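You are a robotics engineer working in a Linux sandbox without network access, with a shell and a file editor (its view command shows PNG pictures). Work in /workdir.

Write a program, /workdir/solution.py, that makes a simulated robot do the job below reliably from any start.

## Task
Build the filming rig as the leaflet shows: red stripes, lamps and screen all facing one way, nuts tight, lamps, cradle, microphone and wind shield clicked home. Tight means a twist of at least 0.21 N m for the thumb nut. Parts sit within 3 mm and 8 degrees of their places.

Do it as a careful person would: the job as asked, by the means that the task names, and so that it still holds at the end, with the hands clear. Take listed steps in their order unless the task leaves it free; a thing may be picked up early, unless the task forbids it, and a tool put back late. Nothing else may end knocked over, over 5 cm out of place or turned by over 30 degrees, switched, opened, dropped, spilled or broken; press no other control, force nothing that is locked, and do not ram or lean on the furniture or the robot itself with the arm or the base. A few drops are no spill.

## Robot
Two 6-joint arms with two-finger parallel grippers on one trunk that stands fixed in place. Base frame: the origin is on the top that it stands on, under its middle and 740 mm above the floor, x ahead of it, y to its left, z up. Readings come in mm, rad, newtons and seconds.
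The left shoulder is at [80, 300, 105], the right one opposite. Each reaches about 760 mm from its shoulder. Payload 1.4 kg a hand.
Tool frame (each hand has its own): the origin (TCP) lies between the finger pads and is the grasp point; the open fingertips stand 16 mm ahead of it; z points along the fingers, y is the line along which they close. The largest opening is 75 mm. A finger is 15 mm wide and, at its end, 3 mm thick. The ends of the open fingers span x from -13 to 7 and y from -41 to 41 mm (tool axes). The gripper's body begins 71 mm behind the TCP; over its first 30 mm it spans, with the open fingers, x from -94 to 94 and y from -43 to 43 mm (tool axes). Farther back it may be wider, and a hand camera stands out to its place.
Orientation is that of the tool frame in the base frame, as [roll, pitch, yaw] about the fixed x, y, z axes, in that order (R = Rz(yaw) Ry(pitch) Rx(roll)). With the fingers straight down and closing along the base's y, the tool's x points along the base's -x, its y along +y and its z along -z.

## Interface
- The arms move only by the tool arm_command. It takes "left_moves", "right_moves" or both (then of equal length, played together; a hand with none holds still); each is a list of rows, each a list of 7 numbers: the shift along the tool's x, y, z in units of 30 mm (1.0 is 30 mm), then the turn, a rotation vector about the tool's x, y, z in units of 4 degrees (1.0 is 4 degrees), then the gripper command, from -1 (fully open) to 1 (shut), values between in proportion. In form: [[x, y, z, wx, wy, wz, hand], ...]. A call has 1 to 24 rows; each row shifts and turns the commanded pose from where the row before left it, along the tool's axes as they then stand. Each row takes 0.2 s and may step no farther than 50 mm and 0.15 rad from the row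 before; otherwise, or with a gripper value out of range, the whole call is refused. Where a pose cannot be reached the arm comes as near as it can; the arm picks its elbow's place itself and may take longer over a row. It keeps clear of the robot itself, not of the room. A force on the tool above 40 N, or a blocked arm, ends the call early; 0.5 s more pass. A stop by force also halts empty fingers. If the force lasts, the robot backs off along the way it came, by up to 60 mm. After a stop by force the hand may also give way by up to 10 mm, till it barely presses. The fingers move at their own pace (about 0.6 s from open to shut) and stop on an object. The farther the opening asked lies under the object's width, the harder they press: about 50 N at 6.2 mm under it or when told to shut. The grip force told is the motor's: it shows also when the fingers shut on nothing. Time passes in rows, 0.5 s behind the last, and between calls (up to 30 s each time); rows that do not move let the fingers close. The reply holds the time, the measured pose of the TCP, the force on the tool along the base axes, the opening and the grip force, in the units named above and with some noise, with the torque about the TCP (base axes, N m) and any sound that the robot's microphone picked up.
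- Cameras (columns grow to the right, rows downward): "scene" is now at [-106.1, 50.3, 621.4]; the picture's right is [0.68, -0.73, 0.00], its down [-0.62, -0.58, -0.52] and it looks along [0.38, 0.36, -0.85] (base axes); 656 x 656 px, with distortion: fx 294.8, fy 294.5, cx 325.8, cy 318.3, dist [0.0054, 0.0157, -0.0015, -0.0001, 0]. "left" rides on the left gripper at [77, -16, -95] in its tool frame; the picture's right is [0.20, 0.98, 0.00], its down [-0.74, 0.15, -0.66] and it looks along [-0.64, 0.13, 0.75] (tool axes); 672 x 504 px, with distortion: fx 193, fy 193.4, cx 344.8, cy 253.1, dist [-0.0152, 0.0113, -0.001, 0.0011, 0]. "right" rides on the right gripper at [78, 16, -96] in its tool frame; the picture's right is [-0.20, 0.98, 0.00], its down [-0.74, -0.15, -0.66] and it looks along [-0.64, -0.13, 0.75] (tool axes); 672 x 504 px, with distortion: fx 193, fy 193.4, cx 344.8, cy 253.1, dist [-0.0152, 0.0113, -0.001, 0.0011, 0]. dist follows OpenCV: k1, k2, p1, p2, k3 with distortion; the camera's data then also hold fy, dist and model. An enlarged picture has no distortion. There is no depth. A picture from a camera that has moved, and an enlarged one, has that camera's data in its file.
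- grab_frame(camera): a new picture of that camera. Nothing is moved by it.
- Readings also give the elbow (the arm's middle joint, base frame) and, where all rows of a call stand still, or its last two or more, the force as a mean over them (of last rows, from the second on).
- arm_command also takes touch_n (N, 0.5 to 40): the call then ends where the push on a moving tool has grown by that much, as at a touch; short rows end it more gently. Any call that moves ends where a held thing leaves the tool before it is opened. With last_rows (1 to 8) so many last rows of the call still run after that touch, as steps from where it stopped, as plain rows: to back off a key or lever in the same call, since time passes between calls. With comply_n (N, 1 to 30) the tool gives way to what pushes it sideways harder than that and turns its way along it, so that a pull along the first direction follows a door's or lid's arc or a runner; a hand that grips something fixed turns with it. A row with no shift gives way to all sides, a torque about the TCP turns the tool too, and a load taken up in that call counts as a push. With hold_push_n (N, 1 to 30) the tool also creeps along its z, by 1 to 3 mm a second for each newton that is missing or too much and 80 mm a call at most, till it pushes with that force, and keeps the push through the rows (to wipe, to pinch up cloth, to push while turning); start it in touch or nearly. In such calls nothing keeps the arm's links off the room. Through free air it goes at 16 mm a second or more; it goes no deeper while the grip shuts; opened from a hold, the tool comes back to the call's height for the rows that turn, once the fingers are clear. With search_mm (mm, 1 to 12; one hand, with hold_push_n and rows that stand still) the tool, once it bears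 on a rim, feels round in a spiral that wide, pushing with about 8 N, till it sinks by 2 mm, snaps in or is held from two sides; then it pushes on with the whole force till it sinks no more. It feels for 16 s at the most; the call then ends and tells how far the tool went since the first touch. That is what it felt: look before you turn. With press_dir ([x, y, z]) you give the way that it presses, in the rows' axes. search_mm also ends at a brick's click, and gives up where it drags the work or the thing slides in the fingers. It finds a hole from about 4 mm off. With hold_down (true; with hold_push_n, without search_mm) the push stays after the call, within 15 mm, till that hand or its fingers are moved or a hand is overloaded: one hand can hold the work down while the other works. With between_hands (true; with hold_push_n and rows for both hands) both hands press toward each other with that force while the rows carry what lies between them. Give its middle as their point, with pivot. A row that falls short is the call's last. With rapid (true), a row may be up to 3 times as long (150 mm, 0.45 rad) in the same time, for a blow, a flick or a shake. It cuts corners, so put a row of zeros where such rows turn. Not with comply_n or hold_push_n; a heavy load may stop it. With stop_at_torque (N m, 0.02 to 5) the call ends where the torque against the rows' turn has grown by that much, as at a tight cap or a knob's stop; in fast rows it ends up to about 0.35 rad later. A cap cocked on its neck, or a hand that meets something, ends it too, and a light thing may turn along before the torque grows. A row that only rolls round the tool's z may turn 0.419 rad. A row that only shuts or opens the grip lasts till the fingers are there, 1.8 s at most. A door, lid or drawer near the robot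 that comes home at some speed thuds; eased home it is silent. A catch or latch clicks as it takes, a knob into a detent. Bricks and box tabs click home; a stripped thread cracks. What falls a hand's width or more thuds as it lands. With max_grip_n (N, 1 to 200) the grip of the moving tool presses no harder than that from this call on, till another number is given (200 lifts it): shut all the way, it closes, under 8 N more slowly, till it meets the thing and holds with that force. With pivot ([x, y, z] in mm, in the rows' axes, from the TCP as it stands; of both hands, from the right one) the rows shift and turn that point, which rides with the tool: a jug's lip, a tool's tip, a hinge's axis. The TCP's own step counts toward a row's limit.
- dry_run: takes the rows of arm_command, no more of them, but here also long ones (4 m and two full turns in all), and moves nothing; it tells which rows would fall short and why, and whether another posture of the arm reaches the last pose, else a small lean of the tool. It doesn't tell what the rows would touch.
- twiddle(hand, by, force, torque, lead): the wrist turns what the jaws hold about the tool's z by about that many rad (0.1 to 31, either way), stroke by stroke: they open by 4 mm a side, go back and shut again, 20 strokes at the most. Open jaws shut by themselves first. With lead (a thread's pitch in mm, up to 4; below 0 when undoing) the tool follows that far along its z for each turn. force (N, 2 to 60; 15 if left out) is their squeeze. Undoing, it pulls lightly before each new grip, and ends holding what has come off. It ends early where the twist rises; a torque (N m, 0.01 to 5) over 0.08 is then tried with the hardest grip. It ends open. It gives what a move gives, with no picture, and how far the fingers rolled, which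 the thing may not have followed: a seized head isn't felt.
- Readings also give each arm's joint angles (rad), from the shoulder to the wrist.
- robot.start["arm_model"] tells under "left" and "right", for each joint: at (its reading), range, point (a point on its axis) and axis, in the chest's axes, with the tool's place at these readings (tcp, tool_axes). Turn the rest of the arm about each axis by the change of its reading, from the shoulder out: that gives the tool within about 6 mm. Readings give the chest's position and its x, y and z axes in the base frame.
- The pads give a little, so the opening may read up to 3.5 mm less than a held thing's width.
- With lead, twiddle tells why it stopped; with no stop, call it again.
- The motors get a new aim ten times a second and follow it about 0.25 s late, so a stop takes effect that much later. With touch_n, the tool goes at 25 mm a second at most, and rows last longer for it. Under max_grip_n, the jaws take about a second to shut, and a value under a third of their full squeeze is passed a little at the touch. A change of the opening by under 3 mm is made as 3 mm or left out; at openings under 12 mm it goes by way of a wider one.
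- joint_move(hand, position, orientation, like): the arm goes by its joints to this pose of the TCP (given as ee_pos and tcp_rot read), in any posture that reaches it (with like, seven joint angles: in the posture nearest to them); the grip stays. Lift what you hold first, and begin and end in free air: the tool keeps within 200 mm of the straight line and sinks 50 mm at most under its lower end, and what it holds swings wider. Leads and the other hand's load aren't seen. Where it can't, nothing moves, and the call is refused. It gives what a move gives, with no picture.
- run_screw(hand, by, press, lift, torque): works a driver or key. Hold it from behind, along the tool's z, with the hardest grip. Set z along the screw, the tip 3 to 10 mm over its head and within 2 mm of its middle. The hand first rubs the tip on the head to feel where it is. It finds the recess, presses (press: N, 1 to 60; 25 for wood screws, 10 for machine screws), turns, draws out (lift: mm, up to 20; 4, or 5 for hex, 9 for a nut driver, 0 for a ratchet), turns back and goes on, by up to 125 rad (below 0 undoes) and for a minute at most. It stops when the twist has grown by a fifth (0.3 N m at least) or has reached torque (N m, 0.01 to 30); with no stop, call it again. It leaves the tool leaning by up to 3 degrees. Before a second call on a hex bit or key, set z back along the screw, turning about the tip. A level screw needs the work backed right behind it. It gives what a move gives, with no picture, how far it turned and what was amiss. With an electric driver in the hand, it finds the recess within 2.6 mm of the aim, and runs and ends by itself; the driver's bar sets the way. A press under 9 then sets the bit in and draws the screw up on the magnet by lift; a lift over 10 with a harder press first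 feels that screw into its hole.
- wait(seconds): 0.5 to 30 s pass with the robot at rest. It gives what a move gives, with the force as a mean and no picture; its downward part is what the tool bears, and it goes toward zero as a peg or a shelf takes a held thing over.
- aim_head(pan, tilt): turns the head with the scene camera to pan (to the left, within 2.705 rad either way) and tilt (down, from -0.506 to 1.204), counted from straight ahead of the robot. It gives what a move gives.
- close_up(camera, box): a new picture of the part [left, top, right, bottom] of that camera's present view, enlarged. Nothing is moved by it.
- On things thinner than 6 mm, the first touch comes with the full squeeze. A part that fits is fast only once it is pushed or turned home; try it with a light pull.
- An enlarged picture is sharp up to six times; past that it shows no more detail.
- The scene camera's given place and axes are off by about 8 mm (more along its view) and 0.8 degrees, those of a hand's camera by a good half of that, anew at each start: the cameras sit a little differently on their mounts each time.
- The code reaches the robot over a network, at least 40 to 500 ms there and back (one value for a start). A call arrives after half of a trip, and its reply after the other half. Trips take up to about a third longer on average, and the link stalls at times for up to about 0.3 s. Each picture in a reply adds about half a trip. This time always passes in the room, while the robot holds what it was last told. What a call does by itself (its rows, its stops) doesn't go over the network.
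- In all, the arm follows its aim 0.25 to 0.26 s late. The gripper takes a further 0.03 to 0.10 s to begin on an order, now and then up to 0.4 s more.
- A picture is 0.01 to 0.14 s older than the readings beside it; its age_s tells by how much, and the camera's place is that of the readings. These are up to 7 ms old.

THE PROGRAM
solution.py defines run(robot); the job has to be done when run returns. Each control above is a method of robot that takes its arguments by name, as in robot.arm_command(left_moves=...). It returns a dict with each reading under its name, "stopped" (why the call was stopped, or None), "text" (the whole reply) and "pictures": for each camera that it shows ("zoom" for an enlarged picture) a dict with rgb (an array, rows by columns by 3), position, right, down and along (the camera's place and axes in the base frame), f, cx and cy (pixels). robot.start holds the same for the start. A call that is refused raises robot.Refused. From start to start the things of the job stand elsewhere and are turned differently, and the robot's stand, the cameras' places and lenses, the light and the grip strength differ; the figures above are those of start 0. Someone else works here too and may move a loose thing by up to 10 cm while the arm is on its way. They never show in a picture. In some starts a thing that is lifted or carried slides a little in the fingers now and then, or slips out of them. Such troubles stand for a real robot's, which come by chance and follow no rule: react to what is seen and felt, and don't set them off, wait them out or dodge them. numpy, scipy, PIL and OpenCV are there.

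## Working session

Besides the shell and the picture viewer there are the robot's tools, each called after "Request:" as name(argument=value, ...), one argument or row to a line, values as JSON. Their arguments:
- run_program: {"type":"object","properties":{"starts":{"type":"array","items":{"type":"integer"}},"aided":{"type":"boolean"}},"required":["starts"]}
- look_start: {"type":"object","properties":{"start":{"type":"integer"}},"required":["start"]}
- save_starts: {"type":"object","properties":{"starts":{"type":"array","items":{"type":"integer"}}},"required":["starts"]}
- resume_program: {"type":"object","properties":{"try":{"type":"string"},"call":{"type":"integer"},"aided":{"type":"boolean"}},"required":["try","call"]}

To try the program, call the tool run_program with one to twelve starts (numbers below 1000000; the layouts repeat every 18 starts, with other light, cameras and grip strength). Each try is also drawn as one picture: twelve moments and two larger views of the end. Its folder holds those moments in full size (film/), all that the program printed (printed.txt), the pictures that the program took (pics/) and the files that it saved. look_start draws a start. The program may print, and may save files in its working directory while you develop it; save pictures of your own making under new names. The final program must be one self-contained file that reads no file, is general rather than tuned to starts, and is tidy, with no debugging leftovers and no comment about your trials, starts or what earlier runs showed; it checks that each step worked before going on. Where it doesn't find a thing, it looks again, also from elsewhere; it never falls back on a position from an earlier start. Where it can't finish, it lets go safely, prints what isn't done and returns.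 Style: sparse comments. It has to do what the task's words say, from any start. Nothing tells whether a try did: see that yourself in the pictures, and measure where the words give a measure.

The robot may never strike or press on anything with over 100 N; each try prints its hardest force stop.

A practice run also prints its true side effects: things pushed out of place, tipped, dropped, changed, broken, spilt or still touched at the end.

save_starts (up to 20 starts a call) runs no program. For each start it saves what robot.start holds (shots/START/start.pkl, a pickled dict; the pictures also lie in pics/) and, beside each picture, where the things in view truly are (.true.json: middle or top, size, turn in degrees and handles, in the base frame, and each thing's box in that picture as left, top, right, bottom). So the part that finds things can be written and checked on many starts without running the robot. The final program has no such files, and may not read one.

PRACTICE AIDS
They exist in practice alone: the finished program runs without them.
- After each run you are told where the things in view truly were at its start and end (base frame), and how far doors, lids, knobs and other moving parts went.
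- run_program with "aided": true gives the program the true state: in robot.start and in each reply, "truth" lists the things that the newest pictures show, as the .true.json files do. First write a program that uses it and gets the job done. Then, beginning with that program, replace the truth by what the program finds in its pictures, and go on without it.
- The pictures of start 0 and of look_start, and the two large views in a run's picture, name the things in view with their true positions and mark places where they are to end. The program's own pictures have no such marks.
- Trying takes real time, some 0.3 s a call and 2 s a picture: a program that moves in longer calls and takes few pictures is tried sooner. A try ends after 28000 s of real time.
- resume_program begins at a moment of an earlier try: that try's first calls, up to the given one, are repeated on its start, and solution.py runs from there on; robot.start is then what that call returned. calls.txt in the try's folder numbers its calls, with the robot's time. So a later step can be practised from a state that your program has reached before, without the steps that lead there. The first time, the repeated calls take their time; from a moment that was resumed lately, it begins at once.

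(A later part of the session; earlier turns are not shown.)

View /workdir/pics/sheet.png

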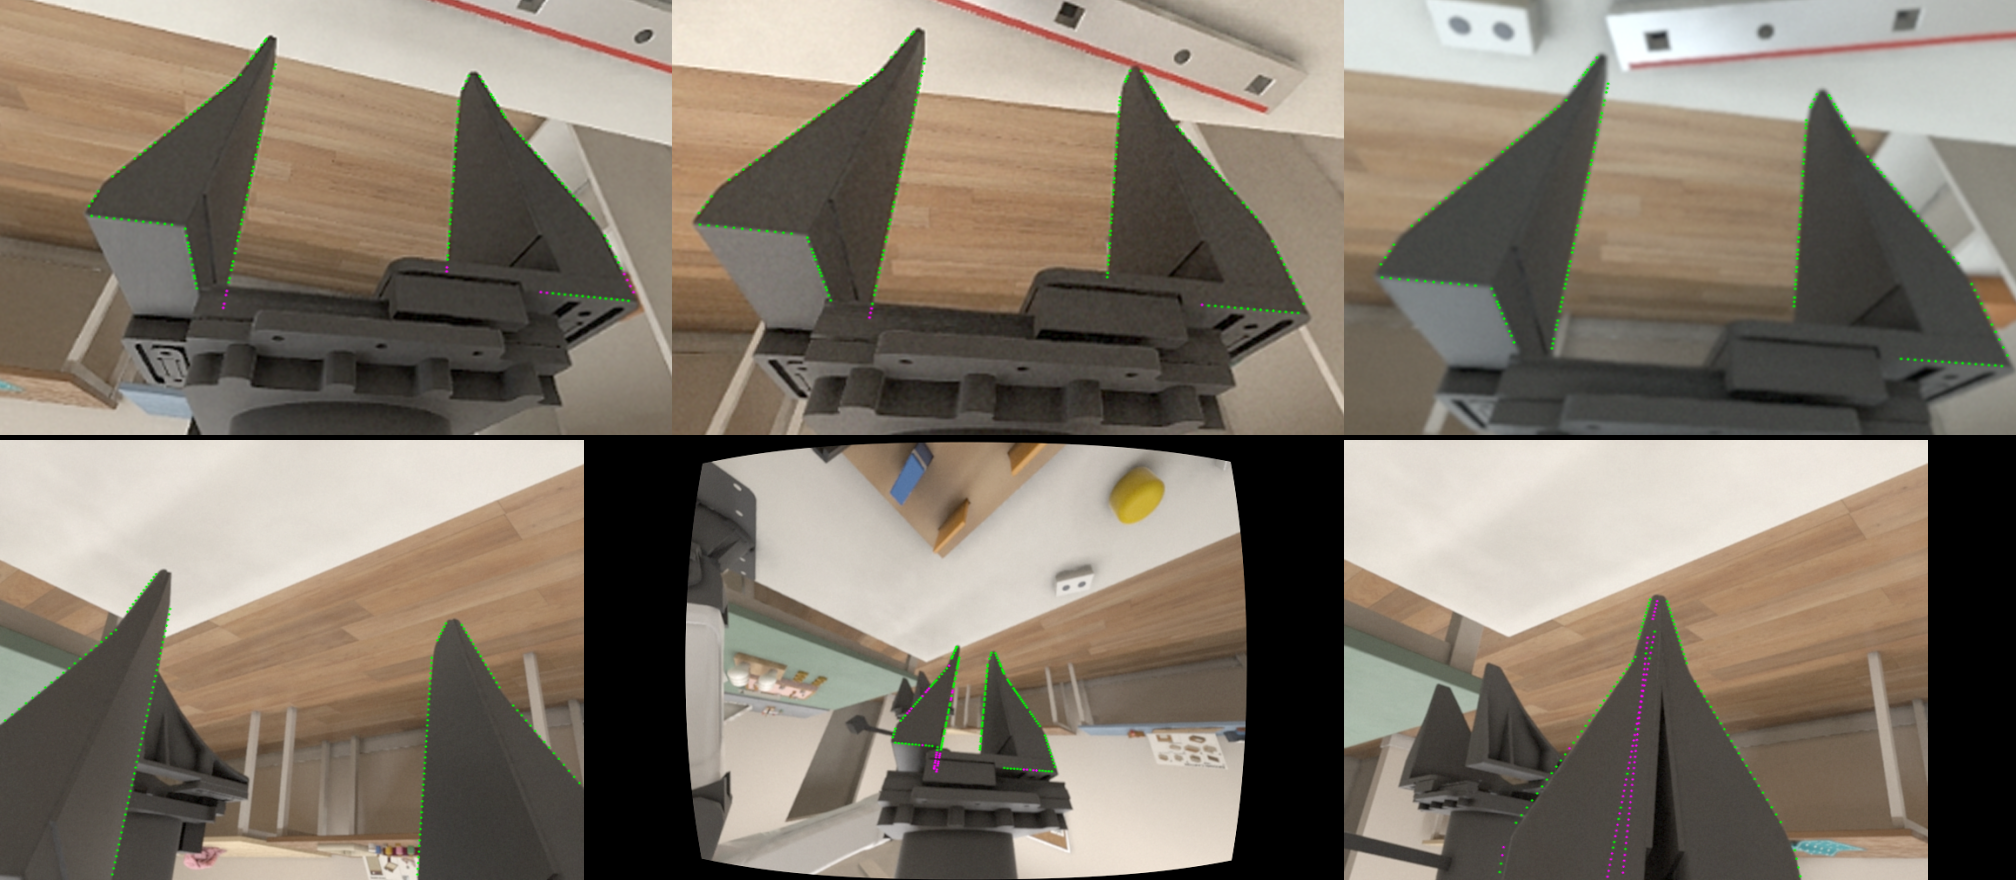

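```bash
cd /workdir; ls -la . src runs pics | head -150
```

```text
.:
total 224
drwxr-xr-x  8 agent agent  4096 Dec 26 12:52 .
drwxr-xr-x 22 root  root   4096 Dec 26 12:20 ..
drwxr-xr-x  2 agent agent  4096 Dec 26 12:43 __pycache__
-rwxr-xr-x  1 agent agent    48 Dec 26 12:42 build.sh
-rw-r--r--  1 agent agent 24835 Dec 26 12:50 bundle.pkl
-rw-r--r--  1 agent agent  3830 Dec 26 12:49 bundle.py
-rw-r--r--  1 agent agent 64689 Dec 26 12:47 cams.pkl
-rw-r--r--  1 agent agent 18455 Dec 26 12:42 core.py
-rw-r--r--  1 agent agent  2796 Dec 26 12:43 devlib.py
-rw-r--r--  1 agent agent  1216 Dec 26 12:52 fing.pkl
-rw-r--r--  1 agent agent  5546 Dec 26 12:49 geo.py
-rw-r--r--  1 agent agent  2087 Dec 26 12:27 kin.py
-rw-r--r--  1 agent agent   606 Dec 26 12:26 lay.py
drwxr-xr-x  2 agent agent  4096 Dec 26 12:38 pics
drwxr-xr-x 10 agent agent  4096 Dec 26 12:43 runs
-rw-r--r--  1 agent agent  1042 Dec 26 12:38 sheet.py
drwxr-xr-x 20 agent agent  4096 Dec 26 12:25 shots
-rw-r--r--  1 agent agent  2402 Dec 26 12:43 solution.py
drwxr-xr-x  2 agent agent  4096 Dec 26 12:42 src
drwxr-xr-x  3 agent agent  4096 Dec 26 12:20 start0
-rw-r--r--  1 agent agent   686 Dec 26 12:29 t1.py
-rw-r--r--  1 agent agent  1137 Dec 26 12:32 t2.py
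-rw-r--r--  1 agent agent  1028 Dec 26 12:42 t3.py
-rw-r--r--  1 agent agent  1520 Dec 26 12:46 t4.py
-rw-r--r--  1 agent agent  2723 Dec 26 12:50 t5.py
-rw-r--r--  1 agent agent   507 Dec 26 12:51 t6.py
-rw-r--r--  1 agent agent  1355 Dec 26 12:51 t7.py
-rw-r--r--  1 agent agent  3728 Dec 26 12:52 t8.py
-rw-r--r--  1 agent agent  1833 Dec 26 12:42 viz.py

pics:
total 16324
drwxr-xr-x 2 agent agent    4096 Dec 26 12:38 .
drwxr-xr-x 8 agent agent    4096 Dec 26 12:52 ..
-rw-r--r-- 1 agent agent 5011845 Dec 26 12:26 all0.png
-rw-r--r-- 1 agent agent 5041054 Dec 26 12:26 all1.png
-rw-r--r-- 1 agent agent 3421291 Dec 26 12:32 leafA.png
-rw-r--r-- 1 agent agent 1337788 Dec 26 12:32 leafB.png
-rw-r--r-- 1 agent agent 1886510 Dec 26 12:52 sheet.png

runs:
total 40
drwxr-xr-x 10 agent agent 4096 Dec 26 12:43 .
drwxr-xr-x  8 agent agent 4096 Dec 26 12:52 ..
drwxr-xr-x  3 agent agent 4096 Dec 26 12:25 002_start1
drwxr-xr-x  4 agent agent 4096 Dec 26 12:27 003_start3
drwxr-xr-x  4 agent agent 4096 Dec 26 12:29 004_start3
drwxr-xr-x  4 agent agent 4096 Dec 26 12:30 005_start3
drwxr-xr-x  4 agent agent 4096 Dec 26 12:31 006_start3
drwxr-xr-x  4 agent agent 4096 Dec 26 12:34 007_start1
drwxr-xr-x  4 agent agent 4096 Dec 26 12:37 008_start1
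drwxr-xr-x  4 agent agent 4096 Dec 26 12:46 009_start4

src:
total 32
drwxr-xr-x 2 agent agent  4096 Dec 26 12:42 .
drwxr-xr-x 8 agent agent  4096 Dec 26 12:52 ..
-rw-r--r-- 1 agent agent  1990 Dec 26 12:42 10_math.py
-rw-r--r-- 1 agent agent  5694 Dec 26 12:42 20_shape.py
-rw-r--r-- 1 agent agent 10771 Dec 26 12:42 30_vision.py
```

```bash
cd /workdir; cat src/10_math.py src/20_shape.py src/30_vision.py
```

```text
"""Builds the filming rig with the left arm.

The arm's readings are only roughly true, so every part is found by fitting its edges to the hand
camera's pictures, and a held part is steered by where it is seen relative to its seat.
Lengths are in mm. In a part's frame x is its front, z is up and the origin is at its underside.
"""
import cv2
import numpy as np
from scipy.spatial import ConvexHull
from scipy.spatial.transform import Rotation

EX, EY, EZ = np.eye(3)
DEG = np.pi / 180
norm = np.linalg.norm


def unit(v):
    v = np.asarray(v, float)
    return v / np.maximum(norm(v, axis=-1, keepdims=True), 1e-9)


def rot(w):
    return cv2.Rodrigues(np.asarray(w, float))[0]


def rotvec(R):
    return Rotation.from_matrix(R).as_rotvec()


def frame(p=(0, 0, 0), R=None, yaw=0.0):
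    T = np.eye(4)
    T[:3, :3] = rot(EZ * yaw * DEG) if R is None else R
    T[:3, 3] = p
    return T


def inv(T):
    return frame(-T[:3, :3].T @ T[:3, 3], T[:3, :3].T)


def apply(T, points):
    return np.asarray(points, float) @ T[:3, :3].T + T[:3, 3]


def shifted(T, d):
    return frame(T[:3, 3] + d, T[:3, :3])


def twisted(T, twist, about):
    """T shifted by twist[:3] and turned by twist[3:] about a point, in base axes."""
    R = rot(twist[3:])
    return frame(about + R @ (T[:3, 3] - about) + twist[:3], R @ T[:3, :3])


def between(A, B):
    """The twist about A's origin that takes A to B."""
    return np.r_[B[:3, 3] - A[:3, 3], rotvec(B[:3, :3] @ A[:3, :3].T)]


def yaw_of(T):
    return np.arctan2(T[1, 0], T[0, 0]) / DEG


def lean_of(T):
    return np.arccos(np.clip(T[2, 2], -1, 1)) / DEG


def wrap(angle, period=360.0):
    return (angle + period / 2) % period - period / 2


def spread(shift, turn, R=None):
    """Square root of a twist's covariance, from sigmas in mm and degrees along the axes R."""
    sigma = np.r_[np.broadcast_to(shift, 3), np.broadcast_to(turn, 3) * DEG]
    return (np.kron(np.eye(2), np.eye(3) if R is None else R) * sigma)[:, sigma > 0]


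PAINTS = ("any", "dark", "grey", "light", "red", "wood", "blue", "orange", "yellow", "mint")


class Shape:
    """Edges to look for, and convex solids that hide what is behind them."""

    def __init__(self, step=1.5):
        self.step = step
        self.rows, self.solids, self.barrels = [], [], []
        self.corners = np.zeros((0, 3))
        self.table = None

    def edge(self, points, along, inward, face, other_face, paint):
        """inward points from the edge into the face; other_face is the neighbouring face's normal."""
        n = len(points)
        parts = [np.broadcast_to(np.asarray(v, float), (n, 3)) for v in (points, along, inward, face, other_face)]
        self.rows.append(np.c_[np.hstack(parts), np.full(n, PAINTS.index(paint)), np.full(n, len(self.rows))])

    def line(self, a, b, inward, face, other_face, paint):
        a, b = np.asarray(a, float), np.asarray(b, float)
        n = int(np.clip(norm(b - a) / self.step, 2, 90))
        points = a + np.outer((np.arange(n) + 1) / (n + 1), b - a)
        self.edge(points, unit(b - a), inward, face, other_face, paint)

    def solid(self, corners):
        corners = np.asarray(corners, float)
        self.solids.append(np.unique(ConvexHull(corners).equations.round(5), axis=0))
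        self.corners = np.vstack([self.corners, corners])
        return self

    def box(self, x, y, z, paint=None, skip=()):
        """skip names faces ("x-") or edges ("x-z+") that show no edge."""
        span = np.array([x, y, z], float)
        self.solid([(a, b, c) for a in x for b in y for c in z])
        for i, j, k in ((0, 1, 2), (0, 2, 1), (1, 2, 0)) if paint else ():
            for si, sj in ((0, 0), (0, 1), (1, 0), (1, 1)):
                names = "xyz"[i] + "-+"[si], "xyz"[j] + "-+"[sj]
                if not {names[0], names[1], names[0] + names[1]} & set(skip):
                    ends = np.zeros((2, 3))
                    ends[:, i], ends[:, j], ends[:, k] = span[i, si], span[j, sj], span[k]
                    ni, nj = np.eye(3)[i] * (2 * si - 1), np.eye(3)[j] * (2 * sj - 1)
                    self.line(ends[0], ends[1], -nj, ni, nj, paint)
        return self

    def patch(self, x, y, z, paint, face=EZ):
        """A flat rectangle; the coordinate along its face's normal is a single number."""
        span = np.array([np.broadcast_to(v, 2) for v in (x, y, z)], float)
        i, j = np.flatnonzero(span[:, 0] != span[:, 1])
        for u, v in ((i, j), (j, i)):
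            for side in (0, 1):
                ends = span.T.copy()
                ends[:, u] = span[u, side]
                self.line(ends[0], ends[1], np.eye(3)[u] * (1 - 2 * side), face, face, paint)
        return self

    def circle(self, r, z, paint, at=(0, 0), face=EZ, rim=False):
        n = int(max(16, 2 * np.pi * r / self.step * 1.5)) // 4
        for quarter in range(4):
            a = (quarter + np.arange(n) / n) * np.pi / 2
            out = np.c_[np.cos(a), np.sin(a), 0 * a]
            self.edge(np.r_[at, z] + r * out, np.cross(EZ, out), -out, face, out if rim else face, paint)
        return self

    def cylinder(self, r, z, paint=None, at=(0, 0), rims=(0, 1), hides=True):
        a = np.arange(12) * np.pi / 6
        if hides:
            self.solid([(at[0] + r * c, at[1] + r * s, h) for c, s in zip(np.cos(a), np.sin(a)) for h in z])
        if paint:
            self.barrels.append((r, z, at, PAINTS.index(paint)))
            for end in rims:
                self.circle(r, z[end], paint, at, EZ * (2 * end - 1), rim=True)
        return self

    def samples(self, eye):
        """Edge points that face the eye: point, tangent, way into the paint, outward normal, paint, edge."""
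        if self.table is None:
            self.table = np.vstack(self.rows) if self.rows else np.zeros((0, 17))
        t = self.table
        ray = unit(eye - t[:, :3])
        first, second = (t[:, 9:12] * ray).sum(1), (t[:, 12:15] * ray).sum(1)
        flat = (t[:, 9:12] == t[:, 12:15]).all(1)
        inward = np.where(((second > first) & ~flat)[:, None], -t[:, 9:12], t[:, 6:9])
        sliver = (np.minimum(first, second) > 0) & (np.minimum(first, second) < 0.1)
        shown = (np.maximum(first, second) > 0.12) & ~sliver
        out = [np.c_[t[:, :6], inward, unit(t[:, 9:12] + t[:, 12:15]), t[:, 15:]][shown]]
        for k, (r, z, at, paint) in enumerate(self.barrels):
            d = eye[:2] - at
            if norm(d) > 1.2 * r:
                n = int(max(3, (z[1] - z[0]) / self.step))
                for side in (0, 1):
                    a = np.arctan2(d[1], d[0]) + (2 * side - 1) * np.arccos(r / norm(d))
                    o = np.array([np.cos(a), np.sin(a), 0])
                    rows = np.tile(np.r_[np.r_[at, 0] + r * o, EZ, -o, o, paint, len(self.rows) + 2 * k + side], (n, 1))
                    rows[:, 2] = np.linspace(z[0], z[1], n + 2)[1:-1]
                    out.append(rows)
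        return np.vstack(out)

    def hides(self, points, eye, margin):
        """Which points lie behind this shape's solids, grown by the margin; all in its own frame."""
        hidden = np.zeros(len(points), bool)
        for planes in self.solids:
            a = points @ planes[:, :3].T + planes[:, 3] - margin
            b = planes[:, :3] @ eye + planes[:, 3] - margin
            maybe = np.flatnonzero(~((a > 0) & (b > 0)).any(1) & ~hidden)
            a = a[maybe]
            cut = a / np.where(np.abs(a - b) < 1e-9, 1e-9, a - b)
            hidden[maybe] = np.where(a > 0, cut, 0).max(1) < np.where(b > 0, cut, 1).min(1)
        return hidden


class Body:
    def __init__(self, name, shape, pose=None):
        self.name, self.shape, self.pose = name, shape, pose


def ramp(x, lo, hi):
    return np.clip((x - lo) / (hi - lo), 0, 1)


def paint_match(rgb, paint):
    """How well colours, as fractions of the table's white, match a paint."""
    r, g, b = np.moveaxis(np.log(rgb + 0.03), -1, 0)
    level, warm, pink = (r + g + b) / 3, r - b, r - g
    if paint == "dark":
        return ramp(level, -0.55, -0.85) * ramp(np.abs(warm), 0.65, 0.4)
    if paint == "grey":
        return ramp(level, -0.15, -0.35) * ramp(np.abs(warm), 0.5, 0.3)
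    if paint == "light":
        return ramp(level, -1.0, -0.6) * ramp(np.abs(warm), 0.4, 0.25)
    if paint == "red":
        return ramp(pink, 0.25, 0.5) * ramp(g - b, 0.4, 0.25)
    if paint == "wood":
        return ramp(warm, 0.15, 0.3) * ramp(warm, 1.1, 0.85) * ramp(pink, 0.03, 0.1) * ramp(g - b, 0.03, 0.1)
    if paint == "blue":
        return ramp(warm, -0.1, -0.3)
    if paint == "orange":
        return ramp(warm, 0.65, 0.95) * ramp(g - b, 0.3, 0.5)
    if paint == "yellow":
        return ramp(g - b, 0.5, 0.9) * ramp(pink, 0.3, 0.2)
    if paint == "mint":
        return ramp(pink, -0.04, -0.13) * ramp(level, -1.6, -1.2)
    return np.ones_like(level)


class View:
    """A picture without distortion, and the camera's pose (x right, y down, z along)."""

    def __init__(self, picture, white=(200, 200, 200)):
        rgb = np.ascontiguousarray(picture["rgb"])
        self.f = np.array([picture["f"], picture.get("fy", picture["f"])])
        self.c = np.array([picture["cx"], picture["cy"]])
        self.size = np.array(rgb.shape[1::-1])
        self.pose = frame(picture["position"], Rotation.from_matrix(
            np.c_[picture["right"], picture["down"], picture["along"]]).as_matrix())
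        if picture.get("dist") is not None:
            K = np.array([[self.f[0], 0, self.c[0]], [0, self.f[1], self.c[1]], [0, 0, 1]])
            maps = cv2.initUndistortRectifyMap(K, np.asarray(picture["dist"], float), None, K, tuple(self.size), cv2.CV_32FC1)
            rgb = cv2.remap(rgb, *maps, cv2.INTER_CUBIC, borderValue=0)
            self.valid = cv2.remap(np.ones(rgb.shape[:2], np.uint8), *maps, cv2.INTER_NEAREST, borderValue=0)
        else:
            self.valid = np.ones(rgb.shape[:2], np.uint8)
        self.valid = cv2.erode(self.valid, np.ones((9, 9), np.uint8), borderValue=0)
        self.rgb = rgb.astype(np.float32) / np.float32(white)

    def project(self, points):
        p = apply(inv(self.pose), points)
        return p[..., :2] / np.maximum(p[..., 2:], 1e-3) * self.f + self.c, p[..., 2]

    def inside(self, uv):
        col, row = np.clip(uv, 0, self.size - 1).astype(int).T
        return self.valid[row, col] > 0

    def rays(self, uv):
        d = (np.asarray(uv, float) - self.c) / self.f
        return np.concatenate([d, np.ones_like(d[..., :1])], -1) @ self.pose[:3, :3].T

    def on_plane(self, uv, z):
        d = self.rays(uv)
        return self.pose[:3, 3] + d * ((z - self.pose[2, 3]) / d[..., 2:])


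class Freedom:
    """A twist about a point, with a prior spread, that moves some bodies together."""

    def __init__(self, bodies, about, root):
        self.bodies, self.about, self.root = list(bodies), np.array(about, float), root
        self.z = np.zeros(root.shape[1])
        self.cov = root @ root.T

    @property
    def twist(self):
        return self.root @ self.z


class Edges:
    """The visible edge points of some bodies in a view, and the picture's edges near them."""

    def __init__(self, view, bodies, blockers, most=700):
        eye = view.pose[:3, 3]
        parts = []
        for k, body in enumerate(bodies):
            s = body.shape.samples(apply(inv(body.pose), eye))
            R = body.pose[:3, :3]
            s = np.c_[apply(body.pose, s[:, :3]), s[:, 3:6] @ R.T, s[:, 6:9] @ R.T, s[:, 9:12] @ R.T,
                      s[:, 12], s[:, 13] + 1000 * k, np.full(len(s), k)]
            uv, depth = view.project(s[:, :3])
            keep = view.inside(uv) & (depth > 25)
            s, uv = s[keep], uv[keep]
            cell = np.floor(uv / 3) @ (1, 1000) + s[:, 13] * 1e6
            parts.append(s[np.sort(np.unique(cell, return_index=True)[1])])
        s = np.vstack(parts)
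        hidden = np.zeros(len(s), bool)
        for other in dict.fromkeys([*bodies, *blockers]):
            T = inv(other.pose)
            own = np.array([b is other for b in bodies])[s[:, 14].astype(int)]
            for group, lift, margin in ((own, 0.3, -0.05), (~own, 1.2, 0.6)):
                i = np.flatnonzero(group & ~hidden)
                hidden[i] = other.shape.hides(apply(T, s[i, :3] + lift * s[i, 9:12]), apply(T, eye), margin)
        s = s[~hidden]
        tangent = view.project(s[:, :3] + 0.1 * s[:, 3:6])[0] - view.project(s[:, :3])[0]
        s = s[norm(tangent, axis=1) * view.project(s[:, :3])[1] > 0.02 * view.f[0]]
        if len(s) > most:
            per_edge = np.unique(s[:, 13], return_inverse=True, return_counts=True)
            chance = per_edge[2][per_edge[1]] ** -0.5
            total = np.floor(np.cumsum(np.minimum(1, chance * most / chance.sum())))
            s = s[np.diff(total, prepend=0) > 0]
        self.view, self.points, self.paint, self.owner = view, s[:, :3], s[:, 12], s[:, 14].astype(int)
        self.edge = np.unique(s[:, 13], return_inverse=True)[1]
        self.uv, self.depth = view.project(self.points)
        self.tangent = unit(view.project(self.points + 0.1 * s[:, 3:6])[0] - self.uv)
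        n = self.tangent[:, ::-1] * (1, -1)
        side = ((view.project(self.points + 0.1 * s[:, 6:9])[0] - self.uv) * n).sum(1)
        self.normal = n = n * np.where(side < 0, -1, 1)[:, None]
        slope = np.c_[n * view.f, -((self.uv - view.c) * n).sum(1)] / self.depth[:, None]
        self.slope = slope @ view.pose[:3, :3].T

    def jacobian(self, about):
        return np.c_[self.slope, np.cross(self.points - about, self.slope)]

    def measure(self, reach, peaks=5):
        """Finds the strongest edges within reach (pixels) along each normal, with the right paint inside."""
        self.step = step = float(np.clip(np.median(reach) / 18, 0.8, 4))
        half = int(min(reach.max() / step, 60)) + 5
        s = np.arange(-half, half + 1) * step
        image = cv2.GaussianBlur(self.view.rgb, (0, 0), 0.6 * step + 0.2)
        profile = 0
        for t in (-2, -1, 0, 1, 2):
            at = (self.uv + t * max(1, step / 2) * self.tangent)[:, None] + s[:, None] * self.normal[:, None]
            profile = profile + cv2.remap(image, at.astype(np.float32), None, cv2.INTER_LINEAR, borderMode=cv2.BORDER_REPLICATE) / 5
        change = profile[:, 2:] - profile[:, :-2]
        grad = norm(change, axis=2)
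        level = np.maximum(profile[:, 2:], profile[:, :-2]).mean(2) + 0.12
        a, b, c = grad[:, :-2], grad[:, 1:-1], grad[:, 2:]
        where = s[2:-2] + step * np.clip(0.5 * (a - c) / np.minimum(a - 2 * b + c, -1e-9), -0.5, 0.5)
        contrast = (b / level[:, 1:-1]) ** 2
        strength = contrast / (contrast + 0.05 ** 2) * (b >= a) * (b > c) * (np.abs(where) < reach[:, None] + 2)
        for k in np.unique(self.paint).astype(int):
            rows = self.paint == k
            match = paint_match(profile[rows], PAINTS[k])
            inner = np.c_[match[:, 5:], match[:, -1]]
            strength[rows] *= 0.05 + 0.95 * np.maximum(match[:, 4:], inner)
        near = strength * (1 - 0.3 * np.abs(where) / (reach[:, None] + 2))
        best = np.argsort(-near, axis=1)[:, :peaks]
        self.where = np.take_along_axis(where, best, 1).astype(np.float32)
        self.strength = np.take_along_axis(strength, best, 1).astype(np.float32)

    def match(self, shift, width):
        """For rows of predicted shifts: each point's best nearby edge and how well it agrees."""
        agree = self.strength * np.exp(-0.5 * ((self.where - np.float32(shift)[..., None]) / np.float32(width)[:, None]) ** 2)
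        best = agree.argmax(-1)
        return self.where[np.arange(len(self.uv)), best], agree.max(-1)


def fit(view, freedoms, blockers=(), rounds=3, tries=600):
    """Moves the bodies onto the picture's edges; returns each one's (share of edges found, count)."""
    bodies = list(dict.fromkeys(b for f in freedoms for b in f.bodies))
    first = {b: b.pose for b in bodies}
    cuts = np.cumsum([0] + [len(f.z) for f in freedoms])
    z, scatter = np.zeros(cuts[-1]), np.eye(cuts[-1])
    rng = np.random.default_rng(0)
    for turn in range(rounds):
        e = Edges(view, bodies, blockers)
        if len(e.uv) < 8:
            return {b: (0.0, 0) for b in bodies}
        J = np.hstack([e.jacobian(f.about) @ f.root * np.array([b in f.bodies for b in bodies])[e.owner, None]
                       for f in freedoms])
        sigma = norm(J @ scatter, axis=1)
        scale = view.f[0] / e.depth
        e.measure(3 * sigma + 2 + 0.5 * scale)
        fine = np.maximum(0.9 * e.step, 0.3 * scale)
        per_edge = np.bincount(e.edge)[e.edge]
        weight = 1 / ((0.5 * e.step) ** 2 + per_edge * (0.15 ** 2 + (0.15 * scale) ** 2))
        vote = per_edge ** -0.5

        def score(dz, width):
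            return e.match(dz @ J.T, width)[1] @ vote - 0.25 * ((z + dz) ** 2).sum(1)

        dz = np.zeros((1, len(z)))
        for k in range(len(freedoms) if turn < rounds - 1 else 0):
            draws = np.zeros((tries, len(z)))
            draws[:, cuts[k]:cuts[k + 1]] = rng.normal(size=(tries, cuts[k + 1] - cuts[k]))
            draws = draws @ scatter.T + dz[rng.integers(len(dz), size=tries)]
            draws = np.vstack([dz, draws])
            dz = draws[np.argsort(-score(draws, fine + 0.25 * sigma))[:14]]
        dz = np.vstack([dz, np.zeros_like(z)])
        outer = (J[:, :, None] * J[:, None]).reshape(len(J), -1)
        for loose in (0.3, 0.2, 0.12, 0.06, 0.03, 0, 0, 0):
            where, agree = e.match(dz @ J.T, fine + loose * sigma)
            w = agree * weight
            H = (w @ outer).reshape(-1, len(z), len(z)) + np.eye(len(z))
            dz = np.linalg.solve(H, ((w * where) @ J - z)[..., None])[..., 0]
        best = score(dz, fine).argmax()
        z = z + dz[best]
        cov = np.linalg.inv(H[best])
        scatter = np.linalg.cholesky(4 * cov + (0.3 ** (turn + 1)) ** 2 * np.eye(len(z)))
        for b in bodies:
            b.pose = first[b]
        for k, f in reversed(list(enumerate(freedoms))):
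            part = slice(cuts[k], cuts[k + 1])
            f.z, f.cov = z[part], f.root @ cov[part, part] @ f.root.T
            for b in f.bodies:
                b.pose = twisted(b.pose, f.twist, f.about)
    agree = e.match(J @ dz[best], 1.3 * fine)[1]
    view.last = e, J @ dz[best], agree
    return {b: (float(np.mean(agree[e.owner == k] > 0.3)) if (e.owner == k).any() else 0.0, int((e.owner == k).sum()))
            for k, b in enumerate(bodies)}
```

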